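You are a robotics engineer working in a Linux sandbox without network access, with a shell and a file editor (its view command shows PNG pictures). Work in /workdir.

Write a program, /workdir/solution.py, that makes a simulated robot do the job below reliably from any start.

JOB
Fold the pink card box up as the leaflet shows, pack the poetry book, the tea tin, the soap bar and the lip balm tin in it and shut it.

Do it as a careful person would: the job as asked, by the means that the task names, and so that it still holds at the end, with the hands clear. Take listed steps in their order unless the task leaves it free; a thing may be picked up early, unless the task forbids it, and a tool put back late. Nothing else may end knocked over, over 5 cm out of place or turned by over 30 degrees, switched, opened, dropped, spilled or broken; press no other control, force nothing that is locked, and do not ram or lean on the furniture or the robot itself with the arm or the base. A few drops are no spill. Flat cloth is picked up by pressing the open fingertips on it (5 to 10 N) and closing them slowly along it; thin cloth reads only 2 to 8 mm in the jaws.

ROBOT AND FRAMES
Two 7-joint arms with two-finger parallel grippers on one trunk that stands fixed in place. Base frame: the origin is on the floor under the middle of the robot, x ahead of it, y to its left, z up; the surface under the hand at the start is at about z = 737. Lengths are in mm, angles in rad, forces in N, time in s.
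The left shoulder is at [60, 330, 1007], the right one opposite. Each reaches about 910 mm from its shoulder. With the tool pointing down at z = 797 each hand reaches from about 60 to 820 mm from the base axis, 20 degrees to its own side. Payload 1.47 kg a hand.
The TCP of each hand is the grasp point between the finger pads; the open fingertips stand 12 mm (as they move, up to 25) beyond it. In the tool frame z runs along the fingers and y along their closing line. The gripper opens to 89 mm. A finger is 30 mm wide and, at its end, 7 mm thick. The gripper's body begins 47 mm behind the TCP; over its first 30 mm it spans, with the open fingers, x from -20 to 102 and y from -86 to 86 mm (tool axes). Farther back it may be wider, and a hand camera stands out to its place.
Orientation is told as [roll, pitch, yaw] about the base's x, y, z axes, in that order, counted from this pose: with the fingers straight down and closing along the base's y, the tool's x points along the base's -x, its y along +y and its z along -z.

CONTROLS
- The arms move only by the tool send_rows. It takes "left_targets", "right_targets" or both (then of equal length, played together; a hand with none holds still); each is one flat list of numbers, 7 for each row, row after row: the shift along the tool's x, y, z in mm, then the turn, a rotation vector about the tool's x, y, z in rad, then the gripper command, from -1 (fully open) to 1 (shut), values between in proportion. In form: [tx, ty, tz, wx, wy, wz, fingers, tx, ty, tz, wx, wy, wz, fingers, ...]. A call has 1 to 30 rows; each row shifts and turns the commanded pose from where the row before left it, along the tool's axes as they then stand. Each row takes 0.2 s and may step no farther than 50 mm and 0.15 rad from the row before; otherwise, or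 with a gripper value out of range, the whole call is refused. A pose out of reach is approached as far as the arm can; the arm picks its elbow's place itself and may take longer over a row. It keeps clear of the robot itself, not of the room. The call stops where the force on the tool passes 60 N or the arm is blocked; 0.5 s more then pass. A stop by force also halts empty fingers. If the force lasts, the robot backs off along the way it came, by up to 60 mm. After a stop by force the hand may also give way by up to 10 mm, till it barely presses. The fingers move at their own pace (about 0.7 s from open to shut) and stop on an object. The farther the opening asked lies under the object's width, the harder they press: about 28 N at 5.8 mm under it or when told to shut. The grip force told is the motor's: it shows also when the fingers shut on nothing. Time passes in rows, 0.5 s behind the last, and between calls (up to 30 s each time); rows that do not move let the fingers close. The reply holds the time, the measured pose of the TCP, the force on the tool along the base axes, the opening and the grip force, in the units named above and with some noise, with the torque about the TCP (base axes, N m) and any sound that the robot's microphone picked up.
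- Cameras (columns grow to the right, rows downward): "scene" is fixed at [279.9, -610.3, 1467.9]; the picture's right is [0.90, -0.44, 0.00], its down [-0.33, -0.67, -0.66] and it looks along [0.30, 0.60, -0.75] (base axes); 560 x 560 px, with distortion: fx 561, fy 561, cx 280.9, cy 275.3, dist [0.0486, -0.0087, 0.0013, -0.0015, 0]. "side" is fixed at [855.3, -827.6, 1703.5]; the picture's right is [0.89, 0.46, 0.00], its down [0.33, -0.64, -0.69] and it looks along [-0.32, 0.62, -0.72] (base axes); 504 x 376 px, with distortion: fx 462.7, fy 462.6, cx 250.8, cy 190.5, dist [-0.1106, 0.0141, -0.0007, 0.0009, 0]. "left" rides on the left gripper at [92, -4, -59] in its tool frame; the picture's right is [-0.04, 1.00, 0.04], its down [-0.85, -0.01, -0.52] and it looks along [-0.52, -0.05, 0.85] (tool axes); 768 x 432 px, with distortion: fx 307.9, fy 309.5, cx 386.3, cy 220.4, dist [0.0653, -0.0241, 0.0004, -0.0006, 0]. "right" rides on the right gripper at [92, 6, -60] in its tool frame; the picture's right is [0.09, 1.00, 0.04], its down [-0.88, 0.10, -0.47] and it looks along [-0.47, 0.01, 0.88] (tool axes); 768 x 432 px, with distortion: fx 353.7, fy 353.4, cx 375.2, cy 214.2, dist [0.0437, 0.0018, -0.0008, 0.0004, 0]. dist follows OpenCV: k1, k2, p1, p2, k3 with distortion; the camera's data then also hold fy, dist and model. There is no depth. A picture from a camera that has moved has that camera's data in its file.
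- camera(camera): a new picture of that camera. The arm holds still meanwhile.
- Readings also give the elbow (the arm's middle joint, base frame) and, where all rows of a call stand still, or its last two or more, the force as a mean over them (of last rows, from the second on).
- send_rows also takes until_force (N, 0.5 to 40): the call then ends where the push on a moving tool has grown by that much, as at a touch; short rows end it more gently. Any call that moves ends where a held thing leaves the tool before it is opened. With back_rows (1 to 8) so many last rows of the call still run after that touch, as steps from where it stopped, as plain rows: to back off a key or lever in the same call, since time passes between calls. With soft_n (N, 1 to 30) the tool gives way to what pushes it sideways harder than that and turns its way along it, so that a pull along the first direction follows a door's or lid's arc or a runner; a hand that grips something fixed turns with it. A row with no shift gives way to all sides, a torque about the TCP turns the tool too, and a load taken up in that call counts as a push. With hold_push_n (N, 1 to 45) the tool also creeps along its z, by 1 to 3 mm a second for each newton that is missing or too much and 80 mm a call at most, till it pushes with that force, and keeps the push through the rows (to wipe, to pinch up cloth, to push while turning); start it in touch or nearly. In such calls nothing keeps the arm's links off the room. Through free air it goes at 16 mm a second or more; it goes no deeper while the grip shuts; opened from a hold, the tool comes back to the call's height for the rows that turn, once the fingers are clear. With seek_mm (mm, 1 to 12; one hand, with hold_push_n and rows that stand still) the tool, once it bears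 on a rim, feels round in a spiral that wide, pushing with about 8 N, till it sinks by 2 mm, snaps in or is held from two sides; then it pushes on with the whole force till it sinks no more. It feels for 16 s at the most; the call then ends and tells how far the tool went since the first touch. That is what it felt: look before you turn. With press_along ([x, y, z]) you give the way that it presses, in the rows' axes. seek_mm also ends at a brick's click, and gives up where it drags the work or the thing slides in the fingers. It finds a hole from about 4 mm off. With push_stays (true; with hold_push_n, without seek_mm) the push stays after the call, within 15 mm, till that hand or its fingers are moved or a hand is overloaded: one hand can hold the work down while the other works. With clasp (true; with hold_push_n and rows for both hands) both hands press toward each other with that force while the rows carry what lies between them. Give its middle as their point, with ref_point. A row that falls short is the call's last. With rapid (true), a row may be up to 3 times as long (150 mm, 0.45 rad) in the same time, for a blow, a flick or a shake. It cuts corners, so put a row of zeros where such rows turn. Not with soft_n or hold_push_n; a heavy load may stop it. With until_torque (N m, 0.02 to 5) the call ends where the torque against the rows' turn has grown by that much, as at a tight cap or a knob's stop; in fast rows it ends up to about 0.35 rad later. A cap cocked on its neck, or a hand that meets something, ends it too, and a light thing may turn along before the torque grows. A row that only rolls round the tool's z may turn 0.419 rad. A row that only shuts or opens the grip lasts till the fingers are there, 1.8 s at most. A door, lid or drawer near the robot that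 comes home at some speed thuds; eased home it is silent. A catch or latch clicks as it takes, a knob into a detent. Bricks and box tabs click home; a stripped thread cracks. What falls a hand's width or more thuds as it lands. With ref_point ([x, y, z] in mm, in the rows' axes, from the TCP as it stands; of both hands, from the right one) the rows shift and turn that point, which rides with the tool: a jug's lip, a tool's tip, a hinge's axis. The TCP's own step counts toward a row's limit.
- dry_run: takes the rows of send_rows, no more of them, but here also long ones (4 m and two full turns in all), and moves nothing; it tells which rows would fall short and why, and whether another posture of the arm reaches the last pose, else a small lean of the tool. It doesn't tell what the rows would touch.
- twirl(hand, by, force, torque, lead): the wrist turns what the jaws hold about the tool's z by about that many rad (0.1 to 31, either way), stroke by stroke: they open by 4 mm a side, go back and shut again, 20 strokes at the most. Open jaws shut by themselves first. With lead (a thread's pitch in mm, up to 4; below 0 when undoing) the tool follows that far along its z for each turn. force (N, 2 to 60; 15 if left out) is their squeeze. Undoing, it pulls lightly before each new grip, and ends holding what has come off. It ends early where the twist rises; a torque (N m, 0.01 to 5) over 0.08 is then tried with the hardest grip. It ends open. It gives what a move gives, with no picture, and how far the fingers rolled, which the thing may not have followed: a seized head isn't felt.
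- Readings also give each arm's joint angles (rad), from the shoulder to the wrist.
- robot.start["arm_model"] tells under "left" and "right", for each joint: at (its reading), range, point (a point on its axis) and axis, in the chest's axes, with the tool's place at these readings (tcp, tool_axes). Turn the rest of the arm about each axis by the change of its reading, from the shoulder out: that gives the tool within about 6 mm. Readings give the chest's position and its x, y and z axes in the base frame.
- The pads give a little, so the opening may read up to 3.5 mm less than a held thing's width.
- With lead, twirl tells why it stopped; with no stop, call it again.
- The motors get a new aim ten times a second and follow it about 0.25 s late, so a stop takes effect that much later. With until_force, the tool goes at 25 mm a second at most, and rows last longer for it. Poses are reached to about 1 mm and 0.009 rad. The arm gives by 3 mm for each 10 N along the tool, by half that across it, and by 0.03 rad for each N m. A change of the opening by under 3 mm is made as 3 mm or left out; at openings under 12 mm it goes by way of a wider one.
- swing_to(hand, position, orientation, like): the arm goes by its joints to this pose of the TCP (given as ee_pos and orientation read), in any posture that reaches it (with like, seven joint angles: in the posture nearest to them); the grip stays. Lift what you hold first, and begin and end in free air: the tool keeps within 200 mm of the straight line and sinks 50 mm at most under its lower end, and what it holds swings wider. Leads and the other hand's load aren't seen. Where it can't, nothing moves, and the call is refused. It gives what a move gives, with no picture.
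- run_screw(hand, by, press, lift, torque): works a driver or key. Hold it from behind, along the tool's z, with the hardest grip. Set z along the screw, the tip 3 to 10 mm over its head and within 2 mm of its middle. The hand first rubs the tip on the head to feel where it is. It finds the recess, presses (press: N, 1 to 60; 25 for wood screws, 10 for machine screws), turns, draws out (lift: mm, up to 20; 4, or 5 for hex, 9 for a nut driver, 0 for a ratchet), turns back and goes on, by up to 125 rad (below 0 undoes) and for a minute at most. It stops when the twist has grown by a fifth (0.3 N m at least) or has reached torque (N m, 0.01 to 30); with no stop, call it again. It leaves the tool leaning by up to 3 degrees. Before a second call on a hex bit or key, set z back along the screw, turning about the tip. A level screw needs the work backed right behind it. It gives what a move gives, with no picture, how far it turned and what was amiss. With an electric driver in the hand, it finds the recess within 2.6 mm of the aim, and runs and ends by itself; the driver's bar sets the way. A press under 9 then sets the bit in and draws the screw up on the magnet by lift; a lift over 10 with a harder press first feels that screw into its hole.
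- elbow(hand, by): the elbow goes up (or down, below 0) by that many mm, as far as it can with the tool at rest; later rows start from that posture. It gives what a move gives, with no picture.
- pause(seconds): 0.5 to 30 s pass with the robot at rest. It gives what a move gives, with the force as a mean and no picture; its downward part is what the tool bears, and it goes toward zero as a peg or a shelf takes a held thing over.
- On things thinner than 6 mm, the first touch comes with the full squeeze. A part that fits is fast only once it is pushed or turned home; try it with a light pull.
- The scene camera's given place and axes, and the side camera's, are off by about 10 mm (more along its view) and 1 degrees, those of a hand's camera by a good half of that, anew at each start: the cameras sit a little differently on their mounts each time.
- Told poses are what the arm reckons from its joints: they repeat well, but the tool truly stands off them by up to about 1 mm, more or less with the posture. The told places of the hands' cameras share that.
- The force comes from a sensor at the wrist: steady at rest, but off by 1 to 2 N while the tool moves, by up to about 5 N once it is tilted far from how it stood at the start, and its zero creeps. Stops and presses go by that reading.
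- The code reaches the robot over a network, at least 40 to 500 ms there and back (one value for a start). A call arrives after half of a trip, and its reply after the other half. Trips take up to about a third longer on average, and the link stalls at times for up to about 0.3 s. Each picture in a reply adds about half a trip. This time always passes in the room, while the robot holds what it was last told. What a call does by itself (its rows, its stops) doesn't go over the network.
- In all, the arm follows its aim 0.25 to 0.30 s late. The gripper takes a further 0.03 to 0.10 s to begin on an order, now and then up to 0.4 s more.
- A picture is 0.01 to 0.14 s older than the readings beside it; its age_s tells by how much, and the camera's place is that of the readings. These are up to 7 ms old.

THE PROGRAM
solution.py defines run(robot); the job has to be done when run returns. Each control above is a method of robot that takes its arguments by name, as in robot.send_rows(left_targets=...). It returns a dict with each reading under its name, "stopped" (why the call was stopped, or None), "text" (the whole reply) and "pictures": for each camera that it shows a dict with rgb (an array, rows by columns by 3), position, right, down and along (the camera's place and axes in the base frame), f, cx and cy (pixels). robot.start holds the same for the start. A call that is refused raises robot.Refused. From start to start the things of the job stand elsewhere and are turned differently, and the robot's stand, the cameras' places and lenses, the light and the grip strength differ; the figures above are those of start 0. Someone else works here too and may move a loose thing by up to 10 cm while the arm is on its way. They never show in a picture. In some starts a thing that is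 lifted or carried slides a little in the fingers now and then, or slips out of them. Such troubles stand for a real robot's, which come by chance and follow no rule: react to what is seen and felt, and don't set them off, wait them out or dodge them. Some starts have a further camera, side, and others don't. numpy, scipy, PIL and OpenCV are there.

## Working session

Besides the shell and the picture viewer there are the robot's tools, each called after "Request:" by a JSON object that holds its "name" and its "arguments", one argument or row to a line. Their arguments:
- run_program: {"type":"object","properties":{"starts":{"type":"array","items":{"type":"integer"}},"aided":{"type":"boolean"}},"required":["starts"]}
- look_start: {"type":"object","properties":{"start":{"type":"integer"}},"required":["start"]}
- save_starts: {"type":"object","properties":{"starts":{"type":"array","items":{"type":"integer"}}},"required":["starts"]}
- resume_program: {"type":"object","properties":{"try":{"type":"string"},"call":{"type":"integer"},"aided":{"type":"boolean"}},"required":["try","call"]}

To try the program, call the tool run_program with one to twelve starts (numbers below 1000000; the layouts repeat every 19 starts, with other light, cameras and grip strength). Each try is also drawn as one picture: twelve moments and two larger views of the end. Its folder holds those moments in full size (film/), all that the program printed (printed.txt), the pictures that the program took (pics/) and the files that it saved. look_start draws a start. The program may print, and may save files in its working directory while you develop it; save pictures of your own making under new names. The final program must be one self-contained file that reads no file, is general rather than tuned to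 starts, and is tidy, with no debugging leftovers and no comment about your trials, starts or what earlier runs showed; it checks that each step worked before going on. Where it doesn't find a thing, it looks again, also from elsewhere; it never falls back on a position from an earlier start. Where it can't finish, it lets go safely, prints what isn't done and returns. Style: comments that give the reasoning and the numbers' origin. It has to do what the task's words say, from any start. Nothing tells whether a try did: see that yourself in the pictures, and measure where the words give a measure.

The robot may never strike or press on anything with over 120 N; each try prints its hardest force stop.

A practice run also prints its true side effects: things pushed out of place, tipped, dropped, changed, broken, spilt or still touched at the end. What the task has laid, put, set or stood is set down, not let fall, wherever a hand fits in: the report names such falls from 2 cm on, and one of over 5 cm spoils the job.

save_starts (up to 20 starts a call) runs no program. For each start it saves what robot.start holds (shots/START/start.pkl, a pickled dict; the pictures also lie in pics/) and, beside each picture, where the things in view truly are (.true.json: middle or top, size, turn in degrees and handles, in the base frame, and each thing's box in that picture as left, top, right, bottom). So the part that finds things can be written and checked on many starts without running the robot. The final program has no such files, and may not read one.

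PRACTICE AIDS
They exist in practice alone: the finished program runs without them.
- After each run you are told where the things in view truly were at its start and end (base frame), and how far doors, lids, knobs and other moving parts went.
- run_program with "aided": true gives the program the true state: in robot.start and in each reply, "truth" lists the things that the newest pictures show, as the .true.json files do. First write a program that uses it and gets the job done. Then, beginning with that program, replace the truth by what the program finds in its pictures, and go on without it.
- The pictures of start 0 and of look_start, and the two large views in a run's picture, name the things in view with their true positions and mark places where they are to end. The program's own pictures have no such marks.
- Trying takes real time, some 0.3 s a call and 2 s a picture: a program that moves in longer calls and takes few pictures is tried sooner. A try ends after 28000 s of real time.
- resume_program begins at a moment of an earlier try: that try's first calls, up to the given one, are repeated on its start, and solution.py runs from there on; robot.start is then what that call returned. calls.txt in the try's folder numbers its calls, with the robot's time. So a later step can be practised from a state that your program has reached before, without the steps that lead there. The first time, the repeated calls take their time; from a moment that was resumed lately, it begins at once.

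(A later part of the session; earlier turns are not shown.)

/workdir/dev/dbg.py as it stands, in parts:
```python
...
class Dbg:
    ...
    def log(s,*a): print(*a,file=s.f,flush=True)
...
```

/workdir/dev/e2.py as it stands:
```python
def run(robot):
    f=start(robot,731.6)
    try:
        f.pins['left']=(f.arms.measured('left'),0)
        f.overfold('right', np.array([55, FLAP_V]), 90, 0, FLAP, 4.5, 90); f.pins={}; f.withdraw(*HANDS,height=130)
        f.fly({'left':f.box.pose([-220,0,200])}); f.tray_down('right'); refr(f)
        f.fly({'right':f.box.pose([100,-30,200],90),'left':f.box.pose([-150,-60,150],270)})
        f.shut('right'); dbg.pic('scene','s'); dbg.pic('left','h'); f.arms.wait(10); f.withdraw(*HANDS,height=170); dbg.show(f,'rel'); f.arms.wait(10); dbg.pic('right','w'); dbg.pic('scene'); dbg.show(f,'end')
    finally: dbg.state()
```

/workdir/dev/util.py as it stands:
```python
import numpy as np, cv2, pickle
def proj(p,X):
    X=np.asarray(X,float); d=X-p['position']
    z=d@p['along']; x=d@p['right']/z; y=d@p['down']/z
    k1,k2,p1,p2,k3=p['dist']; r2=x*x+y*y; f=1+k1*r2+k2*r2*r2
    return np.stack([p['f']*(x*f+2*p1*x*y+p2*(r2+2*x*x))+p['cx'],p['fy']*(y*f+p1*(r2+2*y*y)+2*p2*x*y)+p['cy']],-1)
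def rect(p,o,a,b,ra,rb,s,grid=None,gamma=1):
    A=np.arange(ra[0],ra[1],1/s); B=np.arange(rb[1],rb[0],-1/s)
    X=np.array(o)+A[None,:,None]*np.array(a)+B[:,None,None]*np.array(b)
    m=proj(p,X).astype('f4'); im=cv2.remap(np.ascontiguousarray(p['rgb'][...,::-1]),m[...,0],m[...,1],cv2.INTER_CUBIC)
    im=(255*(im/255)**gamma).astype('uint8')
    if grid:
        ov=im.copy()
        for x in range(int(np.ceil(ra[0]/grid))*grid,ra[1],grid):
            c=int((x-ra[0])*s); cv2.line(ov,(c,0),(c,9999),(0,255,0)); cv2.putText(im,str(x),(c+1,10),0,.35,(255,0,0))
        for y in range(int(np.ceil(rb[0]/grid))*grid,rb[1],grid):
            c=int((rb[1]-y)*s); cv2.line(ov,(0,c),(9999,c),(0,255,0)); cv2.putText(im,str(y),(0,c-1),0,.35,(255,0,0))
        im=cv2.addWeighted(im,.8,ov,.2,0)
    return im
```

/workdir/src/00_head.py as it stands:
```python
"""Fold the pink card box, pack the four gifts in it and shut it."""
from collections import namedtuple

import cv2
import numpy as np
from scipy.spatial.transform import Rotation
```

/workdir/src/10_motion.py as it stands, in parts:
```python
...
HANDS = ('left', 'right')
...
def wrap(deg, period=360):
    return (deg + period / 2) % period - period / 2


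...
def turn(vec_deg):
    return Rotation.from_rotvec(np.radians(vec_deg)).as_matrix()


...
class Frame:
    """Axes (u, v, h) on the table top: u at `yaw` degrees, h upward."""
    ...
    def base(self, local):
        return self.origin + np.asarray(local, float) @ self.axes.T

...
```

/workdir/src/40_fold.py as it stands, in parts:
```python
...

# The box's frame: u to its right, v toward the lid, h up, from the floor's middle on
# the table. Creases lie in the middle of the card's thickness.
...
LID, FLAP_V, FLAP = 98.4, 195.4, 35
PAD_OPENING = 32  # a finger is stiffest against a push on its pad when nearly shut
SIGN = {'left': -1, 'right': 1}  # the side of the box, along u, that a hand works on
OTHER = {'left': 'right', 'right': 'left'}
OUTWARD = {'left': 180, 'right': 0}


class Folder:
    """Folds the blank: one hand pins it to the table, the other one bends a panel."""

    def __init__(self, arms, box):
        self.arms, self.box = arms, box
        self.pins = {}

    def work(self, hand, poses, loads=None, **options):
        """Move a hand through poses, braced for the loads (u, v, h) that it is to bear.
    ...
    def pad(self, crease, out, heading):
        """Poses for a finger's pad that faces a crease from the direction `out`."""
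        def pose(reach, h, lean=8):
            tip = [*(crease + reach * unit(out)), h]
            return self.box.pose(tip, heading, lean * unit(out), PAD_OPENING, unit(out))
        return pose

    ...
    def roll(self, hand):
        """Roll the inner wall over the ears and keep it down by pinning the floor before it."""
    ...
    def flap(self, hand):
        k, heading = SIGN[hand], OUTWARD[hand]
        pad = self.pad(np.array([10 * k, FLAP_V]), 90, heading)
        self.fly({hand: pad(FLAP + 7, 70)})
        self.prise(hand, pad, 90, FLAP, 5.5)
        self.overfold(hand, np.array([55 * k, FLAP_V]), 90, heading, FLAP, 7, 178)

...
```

View /tmp/v.png

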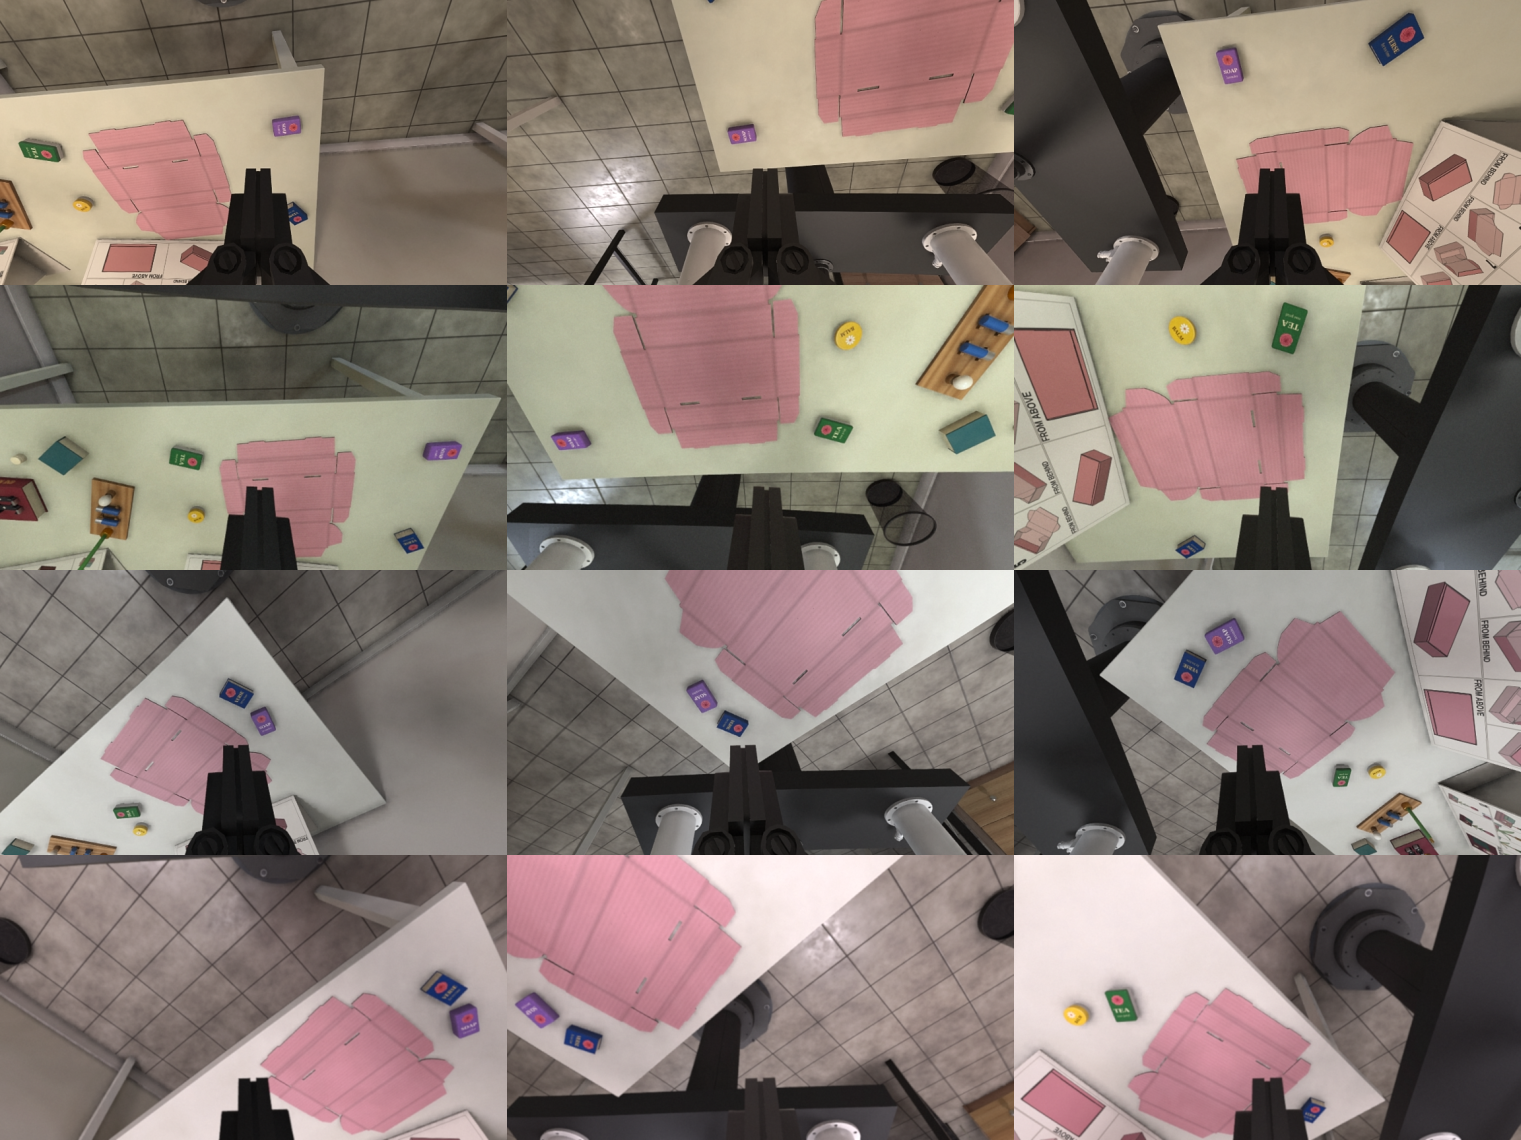

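```bash
cd /workdir && cat > /tmp/col.py <<'E'
import sys,glob; sys.path.insert(0,'dev')
from util import *
np.set_printoptions(precision=2,suppress=True,linewidth=220)
N=('poetry book','tea tin','soap bar','lip balm tin')
def samp(p,X):
    q=proj(p,X); ok=(q[:,0]>0)&(q[:,0]<767)&(q[:,1]>0)&(q[:,1]<431); q=q[ok].round().astype(int); c=p['rgb'][q[:,1],q[:,0]].astype(float); return c
def pts(t,uv,z):
    a=np.radians(t['yaw']); R=np.array([[np.cos(a),np.sin(a)],[-np.sin(a),np.cos(a)]]); X=np.array(uv)@R+t['centre'][:2]; return np.c_[X,np.full(len(X),z)]
ch=lambda c:np.log((c[...,[0,2]]+8)/(c[...,[1]]+8))
G=np.mgrid[-1:1:9j,-1:1:9j].reshape(2,-1).T
IT={k:[] for k in N}; PK=[]
for f in sorted(glob.glob('runs/040*/survey.pkl')):
    s=pickle.load(open(f,'rb')); T=s['truth']; b=T['pink card box']; z=b['foot_top_z'][0]
    for h in ('left','right'):
        o=f[14:18]+h[0]
        for k in [t+h for t in 'ACB']+[n for n in N if s[n]['hand']==h]:
            p=s[k]; c=samp(p,pts(b,np.vstack([G*[6,90]+[160,0],G*[6,90]-[160,0]]),z)); c=c[c.min(1)>90]
            d=samp(p,pts(b,G*[95,160]+[0,40],z+3)); d=d[d.max(1)>90]
            if len(c)<10 or len(d)<5: continue
            w=np.median(c,0); o+=f" |{w[1]:.0f} {ch(w)}"; PK.append([*(np.median(ch(d),0)-ch(w)),np.median(d[:,0])/w[0]])
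            for n in N:
                e=samp(p,pts(T[n],G*np.array(T[n]['size'][:2])*.33,T[n]['foot_top_z'][1]))
                if len(e)>70 and np.median(e.max(1))>50: IT[n].append([*(np.median(ch(e),0)-ch(w)),*(np.median(e,0)/w)])
        if int(f[14:18])<1013: print(o)
print('pink',np.percentile(PK,[0,5,50,95,100],axis=0).T)
for n in N: print(n,np.percentile(IT[n],[2,10,50,90,98],axis=0).T.round(2).tolist())
E
python /tmp/col.py
```

```text
1007l |190 [ 0.08 -0.16] |186 [ 0.07 -0.16] |186 [ 0.08 -0.16] |170 [ 0.09 -0.16]
1007r |177 [-0.01 -0.15] |182 [-0.01 -0.14] |187 [ 0.01 -0.14] |185 [ 0.   -0.14]
1008l |156 [ 0.05 -0.15] |161 [ 0.05 -0.15] |172 [ 0.05 -0.14] |168 [ 0.04 -0.15] |141 [ 0.05 -0.14]
1008r |142 [ 0.03 -0.16] |158 [ 0.01 -0.14] |152 [ 0.02 -0.15] |148 [ 0.01 -0.16] |123 [ 0.08 -0.1 ]
1009l |202 [-0.   -0.04] |194 [-0.   -0.04] |199 [-0.01 -0.03] |188 [-0.01 -0.04] |220 [-0.01 -0.04]
1009r |207 [ 0.01 -0.07] |199 [ 0.01 -0.06] |211 [ 0.   -0.07] |255 [ 0.   -0.02] |237 [ 0.01 -0.07]
1010l |227 [ 0.06 -0.02] |201 [ 0.06 -0.02] |225 [ 0.06 -0.03]
1010r |184 [-0.11 -0.12] |201 [-0.11 -0.12] |196 [-0.1  -0.12] |207 [-0.11 -0.12] |125 [-0.05 -0.11]
1011l |187 [ 0.07 -0.11] |205 [ 0.   -0.12] |178 [ 0.06 -0.1 ] |178 [ 0.01 -0.12] |140 [ 0.29 -0.01]
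1011r |170 [ 0.17 -0.11] |220 [ 0.05 -0.14] |199 [ 0.05 -0.14] |213 [ 0.04 -0.14]
1012l |187 [ 0.03 -0.02] |182 [ 0.04 -0.02] |176 [ 0.04 -0.02] |179 [ 0.04 -0.02] |162 [ 0.04 -0.02]
1012r |168 [0.06 0.  ] |240 [0.04 0.  ] |208 [ 0.04 -0.  ] |189 [0.04 0.01] |216 [0.03 0.  ]
pink [[-0.    0.08  0.27  0.31  0.36]
 [-0.01  0.01  0.08  0.15  0.16]
 [ 0.79  0.84  1.01  1.22  1.38]]
poetry book [[-0.47, -0.31, -0.17, -0.03, 0.02], [0.14, 0.28, 0.42, 0.55, 0.61], [0.14, 0.17, 0.28, 0.4, 0.61], [0.2, 0.24, 0.31, 0.44, 0.53], [0.35, 0.45, 0.55, 0.69, 0.77]]
tea tin [[-0.68, -0.57, -0.42, -0.21, -0.01], [-0.51, -0.44, -0.36, -0.19, -0.02], [0.21, 0.23, 0.32, 0.63, 0.94], [0.39, 0.41, 0.51, 0.72, 0.83], [0.25, 0.26, 0.33, 0.59, 0.81]]
soap bar [[0.01, 0.21, 0.29, 0.34, 0.36], [0.12, 0.37, 0.49, 0.58, 0.62], [0.5, 0.57, 0.69, 0.84, 1.04], [0.36, 0.4, 0.48, 0.62, 0.9], [0.64, 0.68, 0.86, 1.02, 1.07]]
lip balm tin [[-0.02, 0.05, 0.13, 0.19, 0.22], [-1.27, -1.04, -0.83, -0.32, -0.01], [0.76, 0.85, 1.07, 1.31, 1.41], [0.64, 0.74, 0.98, 1.14, 1.19], [0.22, 0.27, 0.4, 0.69, 0.97]]
```

```bash
cd /workdir && cat > src/20_shape.py <<'E'

# ----------------------------------------------------------------------------
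# The box's shape
# ----------------------------------------------------------------------------

# The box's frame: u to its right, v toward the lid, h up, from the floor's middle on
# the table. The sizes are measured on the flat blank; creases lie in the middle of
# the card's thickness.
CARD = 3
SIDE_U, WALL_V, EAR_V, WALL = 106.5, 54.2, 51, 43
WING_U, WING_V, WING = 103.5, 158.5, 29.5
LID, FLAP_V, FLAP = 98.4, 195.4, 35
SIGN = {'left': -1, 'right': 1}  # the side of the box, along u, that a hand works on
OTHER = {'left': 'right', 'right': 'left'}
OUTWARD = {'left': 180, 'right': 0}


def cut_panels():
    """name: (the panel that it hangs on, outline anticlockwise from its crease's one end)."""
    def mirrored(half):
        return [(-u, v) for u, v in half[::-1]]

    panels = {}
    for name, parent, half in (
            ('floor', None, [(SIDE_U, -WALL_V), (SIDE_U, WALL_V)]),
            ('front wall', 'floor', [(-108, -WALL_V), (-108, -97)]),
            ('wall top', 'front wall', [(-104.5, -97), (-104.5, -104)]),
            ('inner wall', 'wall top', [(-104.5, -104), (-101.5, -146), (-76, -146),
                                        (-72, -149), (-46, -149), (-42, -146)]),
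            ('back wall', 'floor', [(108, WALL_V), (108, 97)]),
            ('lid', 'back wall', [(WING_U, 97), (WING_U, FLAP_V)]),
            ('flap', 'lid', [(97, FLAP_V), (86, FLAP_V + FLAP)])):
        panels[name] = parent, half + mirrored(half)
    for name, parent, outline in (
            ('side', 'floor', [(SIDE_U, -EAR_V), (149.7, -EAR_V), (149.7, EAR_V), (SIDE_U, EAR_V)]),
            ('front ear', '{} side', [(109, -EAR_V), (109, -105), (137.5, -105), (148, -85),
                                      (148, -EAR_V)]),
            ('back ear', '{} side', [(148, EAR_V), (148, 79), (137.5, 99.5), (109, 99.5),
                                     (109, EAR_V)]),
            ('wing', 'lid', [(WING_U, 101), (110, 102.5), (120, 114), (128, 128), (133, 142),
                             (133, 175), (WING_U, 188)])):
        panels['right ' + name] = parent.format('right'), outline
        panels['left ' + name] = parent.format('left'), mirrored(outline)
    return {name: (parent, np.array([(u, v, CARD / 2) for u, v in outline]))
            for name, (parent, outline) in panels.items()}


PANELS = cut_panels()


def fold_up(bends):
    """Each panel's corners and normal, with the creases bent by {name: degrees}."""
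    placed = {None: (np.eye(3), np.zeros(3))}
    for name, (parent, corners) in PANELS.items():
        rot, shift = placed[parent]
        if name in bends:
            axis = corners[0] - corners[-1]
            spin = turn(axis / np.linalg.norm(axis) * bends[name])
            rot, shift = rot @ spin, shift + rot @ (corners[0] - spin @ corners[0])
        placed[name] = rot, shift
        yield corners @ rot.T + shift, rot[:, 2]


def faces(box, bends, eye):
    """The corners, in the base frame, of each panel's face that looks toward `eye`."""
    eye = box.local(eye)
    return [box.base(corners + CARD / 2 * normal * np.sign((eye - corners[0]) @ normal))
            for corners, normal in fold_up(bends)]

E
cat > src/30_vision.py <<'E'

# ----------------------------------------------------------------------------
# Seeing
# ----------------------------------------------------------------------------

def disc(radius):
    size = 2 * int(round(radius)) + 1
    return cv2.getStructuringElement(cv2.MORPH_ELLIPSE, (size, size))


def grown(mask, radius):
    """The mask grown by `radius` pixels, or shrunk if that is below 0."""
    change = cv2.dilate if radius > 0 else cv2.erode
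    return change(mask.astype(np.uint8), disc(abs(radius))) > 0


def filled(shape, polygons):
    mask = np.zeros(shape, np.uint8)
    for polygon in polygons:
        cv2.fillPoly(mask, [np.round(polygon).astype(np.int32)], 1)
    return mask > 0


def sample(image, pixels, outside=0):
    return ndimage.map_coordinates(image, [pixels[..., 1], pixels[..., 0]], float, 1, cval=outside)


def tint(rgb):
    """Red and blue against green. Shade does not change it, and a colour cast only shifts it."""
    logs = np.log(rgb.astype(np.float32) + 8)
    return logs[..., [0, 2]] - logs[..., [1]]


def coloured(tints, hues, least):
    hue = np.degrees(np.arctan2(tints[..., 1], tints[..., 0]))
    return ((hue - hues[0]) % 360 < hues[1] - hues[0]) & (np.linalg.norm(tints, axis=-1) > least)


class Camera:
    """What is learnt of a hand's camera: its colour cast and the error of its told place."""

    def __init__(self, pictures):
        pixels = np.concatenate([picture['rgb'][::4, ::4].reshape(-1, 3) for picture in pictures])
        pixels = pixels[pixels.max(axis=1) < 250]
        brightest = pixels[pixels[:, 1] >= np.percentile(pixels[:, 1], 85)]  # the white table
        self.cast = np.median(tint(brightest), axis=0)
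        self.error = np.zeros(6)  # shift (mm) and turn (degrees) in the camera's axes


class View:
    """A picture, sorted into pink card, bare table and whatever may hide either."""

    def __init__(self, picture, camera):
        self.picture, self.camera = picture, camera
        self.lens = np.array([[picture['f'], 0, picture['cx']],
                              [0, picture.get('fy', picture['f']), picture['cy']], [0, 0, 1]])
        self.distortion = np.array(picture.get('dist', np.zeros(5)), float)
        rgb = cv2.GaussianBlur(picture['rgb'].astype(np.float32), (0, 0), .7)
        self.shape = rgb.shape[:2]
        self.tint = tint(rgb) - camera.cast
        self.light = rgb[..., 1] / np.percentile(rgb[..., 1], 90)
        # Unlike the tint, the excess of red falls off evenly across a blurred border,
        # whether the white table or the card's dark cut edge lies beyond it.
        red = self.light * np.expm1(self.tint[..., 0])
        self.card = (coloured(self.tint, (-25, 42), .12) & (self.light > .15)
                     & (red > cv2.dilate(red, disc(3)) / 2))
        self.bare = (np.linalg.norm(self.tint, axis=-1) < .12) & (self.light > .4)
        self.hidden = grown(grown(~(self.card | self.bare), -3), 6)
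        inside, outside = (cv2.distanceTransform(mask.astype(np.uint8), cv2.DIST_L2, 5)
                           for mask in (self.card, ~self.card))
        self.off_card = np.where(self.card, .5 - inside, outside - .5)

    def place(self):
        """The camera's position and its axes, as columns."""
        axes = np.transpose([self.picture[name] for name in ('right', 'down', 'along')])
        error = self.camera.error
        return self.picture['position'] + axes @ error[:3], axes @ turn(error[3:])

    def project(self, points):
        eye, axes = self.place()
        local = (points - eye) @ axes
        x, y = np.moveaxis(local[..., :2] / np.maximum(local[..., 2:], 5), -1, 0)
        k1, k2, p1, p2, k3 = self.distortion
        r2 = np.minimum(x * x + y * y, 2.5)  # the lens model ends at the picture's corners
        scale = 1 + r2 * (k1 + r2 * (k2 + r2 * k3)) + 2 * (p1 * y + p2 * x)
        return np.stack([x * scale + p2 * r2, y * scale + p1 * r2, 0 * x + 1], -1) @ self.lens[:2].T

    def ground(self, pixels, z):
        """Where the rays through these pixels meet the height z."""
        eye, axes = self.place()
        flat = cv2.undistortPoints(np.float64(pixels).reshape(-1, 1, 2), self.lens, self.distortion)
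        rays = np.insert(flat[:, 0], 2, 1, axis=1) @ axes.T
        return (eye + rays * (z - eye[2]) / np.minimum(rays[:, 2:], -1e-3))[:, :2]

    def outlines(self, box, bends):
        corners = faces(box, bends, self.picture['position'])
        return np.split(self.project(np.vstack(corners)), np.cumsum([len(c) for c in corners[:-1]]))

    def agreement(self, box, bends):
        """Pixels of card less pixels of table, within the outline that the box would have."""
        mask = filled(self.shape, self.outlines(box, bends))
        return np.count_nonzero(mask & self.card) - np.count_nonzero(mask & self.bare)


def rim_points(box, bends, view):
    """Points about 4 mm apart on all edges of the panels, in pixels."""
    return view.project(RIM @ np.vstack(faces(box, bends, view.picture['position'])))


def rim_weights():
    """The matrix that makes points along the panels' edges out of their corners."""
    blocks = []
    for _, corners in PANELS.values():
        own = np.eye(len(corners))
        counts = np.linalg.norm(corners - np.roll(corners, 1, axis=0), axis=1) // 4
        blocks.append([f * own[i] + (1 - f) * own[i - 1]
                       for i, count in enumerate(counts) for f in (np.arange(count) + .5) / count])
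    return block_diag(*blocks)


RIM = rim_weights()


def shifted(box, change):
    return Frame(box.origin + [change[0], change[1], 0], box.yaw + change[2])


def search_box(views, box, bends):
    """Slide and turn the box in ever smaller steps till it covers the pink best."""
    def score(frame):
        return sum(view.agreement(frame, bends) for view in views)

    best = score(box)
    for step in 32, 16, 8, 4:
        while True:
            trials = [shifted(box, sign * change) for change in np.diag([step, step, step / 2.5])
                      for sign in (1, -1)]
            scores = [score(trial) for trial in trials]
            if max(scores) <= best:
                break
            best, box = max(scores), trials[np.argmax(scores)]
    return best, box


def fit_box(views, box, bends, cameras=()):
    """Lay the box's outline on the pink's border, to a fraction of a pixel.

    Fits the box's place, its bends and the errors of `cameras`. Returns the place,
    the bends and the share of the outline in sight that lies on the border.
    """
    # How far each unknown may well be from what it is taken for, in mm or degrees.
    doubt = np.array([30, 30, 10] + [2] * len(bends) + [2, 2, 2, .2, .2, .2] * len(cameras))

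    def state(x):
        for camera, error in zip(cameras, x[3 + len(bends):].reshape(-1, 6)):
            camera.error = error
        return shifted(box, x), {name: bends[name] + by for name, by in zip(bends, x[3:])}

    def gaps(x):
        now = state(x)
        return np.concatenate([sample(view.off_card, rim_points(*now, view)[used])
                               for view, used in zip(views, in_sight)])

    def misfit(x):
        return np.append(np.tanh(gaps(x) / slack), x / doubt)  # far outliers do not pull

    x = np.zeros(len(doubt))
    for slack in 12, 5, 2, 1:
        in_sight = []
        for view in views:
            blind = grown(filled(view.shape, view.outlines(*state(x))), 3)
            blind = np.pad((grown(blind, -5) | view.hidden)[8:-8, 8:-8], 8, constant_values=True)
            in_sight.append(sample(blind, rim_points(*state(x), view), 1) < .5)
        x = least_squares(misfit, x, lambda x: approx_fprime(x, misfit, .05), x_scale=doubt, max_nfev=8).x
    found = np.abs(gaps(x)) < 2.5
    return *state(x), found.sum() / max(len(found), 100)

E
python - <<'E'
import re
s=open('/workdir/src/40_fold.py').read()
a=s.index("# The box's frame"); b=s.index("class Folder")
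s=s[:a]+"PAD_OPENING = 32  # a finger is stiffest against a push on its pad when nearly shut\n\n\n"+s[b:]
s=s.replace("FLAP, 7, 178)","FLAP, 4.5, 90)")
open('/workdir/src/40_fold.py','w').write(s)
s=open('/workdir/src/00_head.py').read()
s=s.replace("from scipy.spatial","from scipy import ndimage\nfrom scipy.linalg import block_diag\nfrom scipy.optimize import approx_fprime, least_squares\nfrom scipy.spatial")
open('/workdir/src/00_head.py','w').write(s)
E
cat > dev/off.py <<'E'
"""offline access to the program's code"""
import glob,pickle,time,sys
exec(''.join(l for f in sorted(glob.glob('/workdir/src/*.py')) for l in open(f) if not l.rstrip().endswith('#D')))
np.set_printoptions(precision=1,suppress=True,linewidth=200)
def true_frame(T):
    P=[];Q=[]
    for n,(par,c) in PANELS.items():
        t=T.get({'flap':'lid flap','left wing':'left lid wing','right wing':'right lid wing'}.get(n,n))
        if t and 'ear' not in n and 'wing' not in n: P.append(t['pivot'][:2]); Q.append((c[0]+c[-1])[:2]/2)
    P=np.array(P)@[1,1j];Q=np.array(Q)@[1,1j]; r=np.vdot(Q-Q.mean(),P-P.mean()); r/=abs(r); o=P.mean()-r*Q.mean()
    return Frame([o.real,o.imag,T['pink card box']['foot_top_z'][0]],np.degrees(np.angle(r)))
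def overlay(v,box=None,bends={},masks=False):
    im=v.picture['rgb'][...,::-1].copy()
    if masks: im[v.card]=im[v.card]//2+np.uint8([100,0,120]); im[v.bare]=im[v.bare]//2+np.uint8([0,100,0]); im[v.hidden]=im[v.hidden]//2+np.uint8([120,0,0])
    if box: cv2.polylines(im,[(o*16).astype('i4') for o in v.outlines(box,bends)],True,(255,255,0),1,cv2.LINE_AA,4)
    return im
def sheet(I,n,s=1,path='/tmp/v.png'):
    I=[cv2.resize(i,None,fx=s,fy=s,interpolation=cv2.INTER_AREA) for i in I]; I+=[I[0]*0]*(-len(I)%n)
    cv2.imwrite(path,np.vstack([np.hstack(I[i:i+n]) for i in range(0,len(I),n)]))
E
cat > /tmp/t1.py <<'E'
exec(open('/workdir/dev/off.py').read())
import scipy; print(scipy.__version__)
for f in sorted(glob.glob('runs/040*/survey.pkl')):
    s=pickle.load(open(f,'rb')); tb=true_frame(s['truth']); t0=time.time()
    cams={h:Camera([s[t+h] for t in 'ACB']) for h in HANDS}; V=[View(s[t+h],cams[h]) for h in HANDS for t in 'ACB']; t1=time.time()
    _,b=search_box(V,shifted(tb,[40,-50,20]),{}); t2=time.time()
    b2,_,q=fit_box(V,b,{},list(cams.values()))
    print(f[14:18],tb.local(b.origin)[:2],round(wrap(b.yaw-tb.yaw),1),tb.local(b2.origin)[:2],round(wrap(b2.yaw-tb.yaw),2),round(q,2),*[c.error for c in cams.values()],np.diff([t0,t1,t2,time.time()]))
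    pickle.dump((vars(b2),{h:c.error for h,c in cams.items()}),open(f[:-10]+'cal.pkl','wb'))
sheet([overlay(v,b2,masks=True) for v in V[:4]],2)
E
python /tmp/t1.py
```

```text
1.16.1
1007 [ 2.  -0.3] -0.8 [-0.4 -0.8] -0.1 0.99 [-1.6  1.3  1.8  0.3  0.  -0.3] [1.7 1.6 7.5 0.2 0.3 0.1] [0.2 0.3 0.8]
1008 [-1.9  0.6] -0.8 [0.2 1.1] 0.09 0.96 [-2.3  1.  -2.5  0.3  0.2 -0.2] [-3.3  2.6  1.6  0.3 -0.   0.1] [0.2 0.3 0.5]
1009 [-2.   0.4] -0.8 [0.  0.4] 0.19 0.96 [-3.8  2.6 -5.   0.  -0.  -0. ] [-3.4  2.6  4.6  0.3  0.1  0.4] [0.1 0.2 0.5]
1010 [ 6.  -0.4] -0.8 [0.3 0.9] 0.07 0.99 [-1.7 -5.1 -2.   0.3  0.1  0.1] [ 0.9  7.2 -1.  -0.1 -0.3 -0.3] [0.1 0.2 0.6]
1011 [-4. -6.] 0.8 [-0.2  0. ] 0.08 0.96 [ 3.  -2.8 -2.6  0.4  0.5  0.7] [-3.9 -4.1  9.7  0.4 -0.   0. ] [0.1 0.2 0.8]
1012 [ 0.9 -4.4] 0.8 [-0.3 -0.9] 0.15 0.96 [ -0.7   5.2 -14.3  -0.4   0.   -0.3] [  1.    1.1 -10.7   0.2   0.1  -0. ] [0.1 0.2 0.7]
1013 [-2.   0.4] -0.8 [ 0.  -0.5] 0.11 0.96 [-0.4 -0.4  4.  -0.2  0.5 -0.6] [-1.6  1.  -3.1  0.3 -0.3  0.2] [0.1 0.2 0.5]
1014 [ 0.6 -1.9] 0.8 [-0.1 -0.3] 0.12 0.97 [0.4 2.7 6.4 0.2 0.6 0.4] [-0.2 -1.7 -0.   0.4  0.1  0.1] [0.1 0.2 0.5]
1015 [ 7.  -1.7] -0.8 [ 0.2 -0.3] -0.17 0.98 [-7.3  3.5 -5.7  0.1 -0.4  0.1] [-0.9  7.9 -2.1 -0.5  0.4  0.3] [0.1 0.1 0.8]
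1019 [1.8 4.1] -0.8 [-0.   1.2] -0.12 0.98 [-3.3  0.6  2.6  0.5  0.   0.1] [ 3.9 -0.6  5.2  0.6  0.4  0.2] [0.1 0.2 0.5]
1020 [-1.7  1. ] 0.8 [0.2 0.4] 0.03 0.98 [ 1.5  3.5 -6.   0.1  0.7  0.1] [-1.7 -0.   4.8  0.2  0.4 -0.5] [0.1 0.2 0.7]
1025 [ 4.5 -0.2] 0.8 [ 0.3 -0. ] 0.07 0.96 [ -1.7  -2.  -10.9   0.7   0.1  -0.5] [ 1.7 -2.6  0.7  0.5 -0.2  0. ] [0.1 0.2 0.7]
```

```bash
cd /workdir && cat > /tmp/t2.py <<'E'
exec(open('/workdir/dev/off.py').read())
def load(n):
    f=f'runs/040_start{n}/'; s=pickle.load(open(f+'survey.pkl','rb')); b,err=pickle.load(open(f+'cal.pkl','rb')); b=Frame(b['origin'],b['yaw'])
    cams={h:Camera([s[t+h] for t in 'ACB']) for h in HANDS}
    for h in HANDS: cams[h].error=err[h]
    return s,b,cams,[View(s[t+h],cams[h]) for h in HANDS for t in 'ACB']
if __name__=='__main__':
    U,Vv=np.meshgrid(np.arange(0,165,.3),np.arange(-160,245,.3),indexing='ij'); A=[]
    for n in (1007,1009,1011,1012,1014,1020):
        s,b,cams,V=load(n)
        for v in V:
            for k in (1,-1):
                X=b.base(np.stack([k*U,Vv,0*U+3],-1)); m=v.project(X).astype('f4'); im=cv2.remap(v.picture['rgb'][...,::-1].astype('f4'),m[...,0],m[...,1],cv2.INTER_CUBIC,borderValue=(np.nan,)*3)
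                im[np.linalg.norm(X-v.picture['position'],axis=-1)>450]=np.nan; A.append(im)
    im=np.nanmedian(A,0).clip(0,255).astype('u1')
    for _,c in PANELS.values(): cv2.polylines(im,[(np.c_[(c[:,1]+160)/.3,c[:,0]/.3]).round().astype('i4')],True,(255,0,0))
    cv2.imwrite('/tmp/v.png',im)
E
python /tmp/t2.py
```

```text
bash:  5748 Killed                     python /tmp/t2.py
```

View /tmp/v.png

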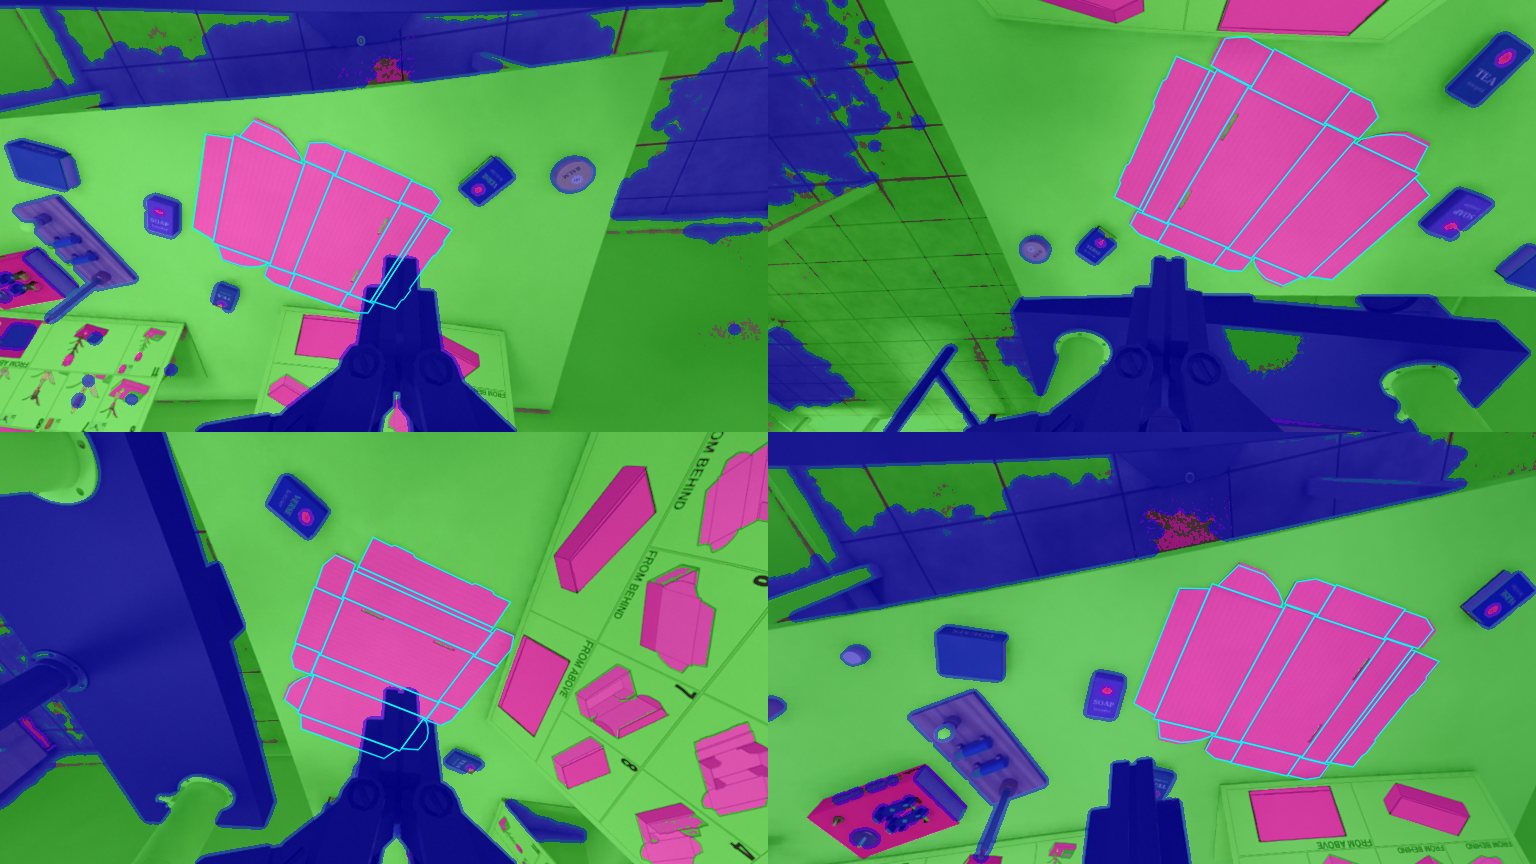

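```bash
cd /workdir && sed -n '2,6p' /tmp/t2.py >> dev/off.py && cat > /tmp/t2.py <<'E'
exec(open('/workdir/dev/off.py').read())
U,Vv=np.meshgrid(np.arange(0,165,.3),np.arange(-160,245,.3),indexing='ij'); A=0;W=0
for n in (1007,1009,1011,1012,1014,1020):
    s,b,cams,V=load(n)
    for v in V:
        for k in (1,-1):
            X=b.base(np.stack([k*U,Vv,0*U+3],-1)); m=v.project(X).astype('f4'); im=cv2.remap(v.picture['rgb'][...,::-1].astype('f4'),m[...,0],m[...,1],cv2.INTER_CUBIC)
            w=((np.linalg.norm(X-v.picture['position'],axis=-1)<450)&(sample(v.hidden,m,1)<.5))[...,None]; A=A+im*w; W=W+w
im=(A/W).clip(0,255).astype('u1')
for _,c in PANELS.values(): cv2.polylines(im,[(np.c_[(c[:,1]+160)/.3,c[:,0]/.3]).round().astype('i4')],True,(255,0,0))
cv2.imwrite('/tmp/v.png',im)
E
python /tmp/t2.py; free -m | head -2
```

```text
               total        used        free      shared  buff/cache   available
Mem:            3984         321        3519          13         363        3663
```

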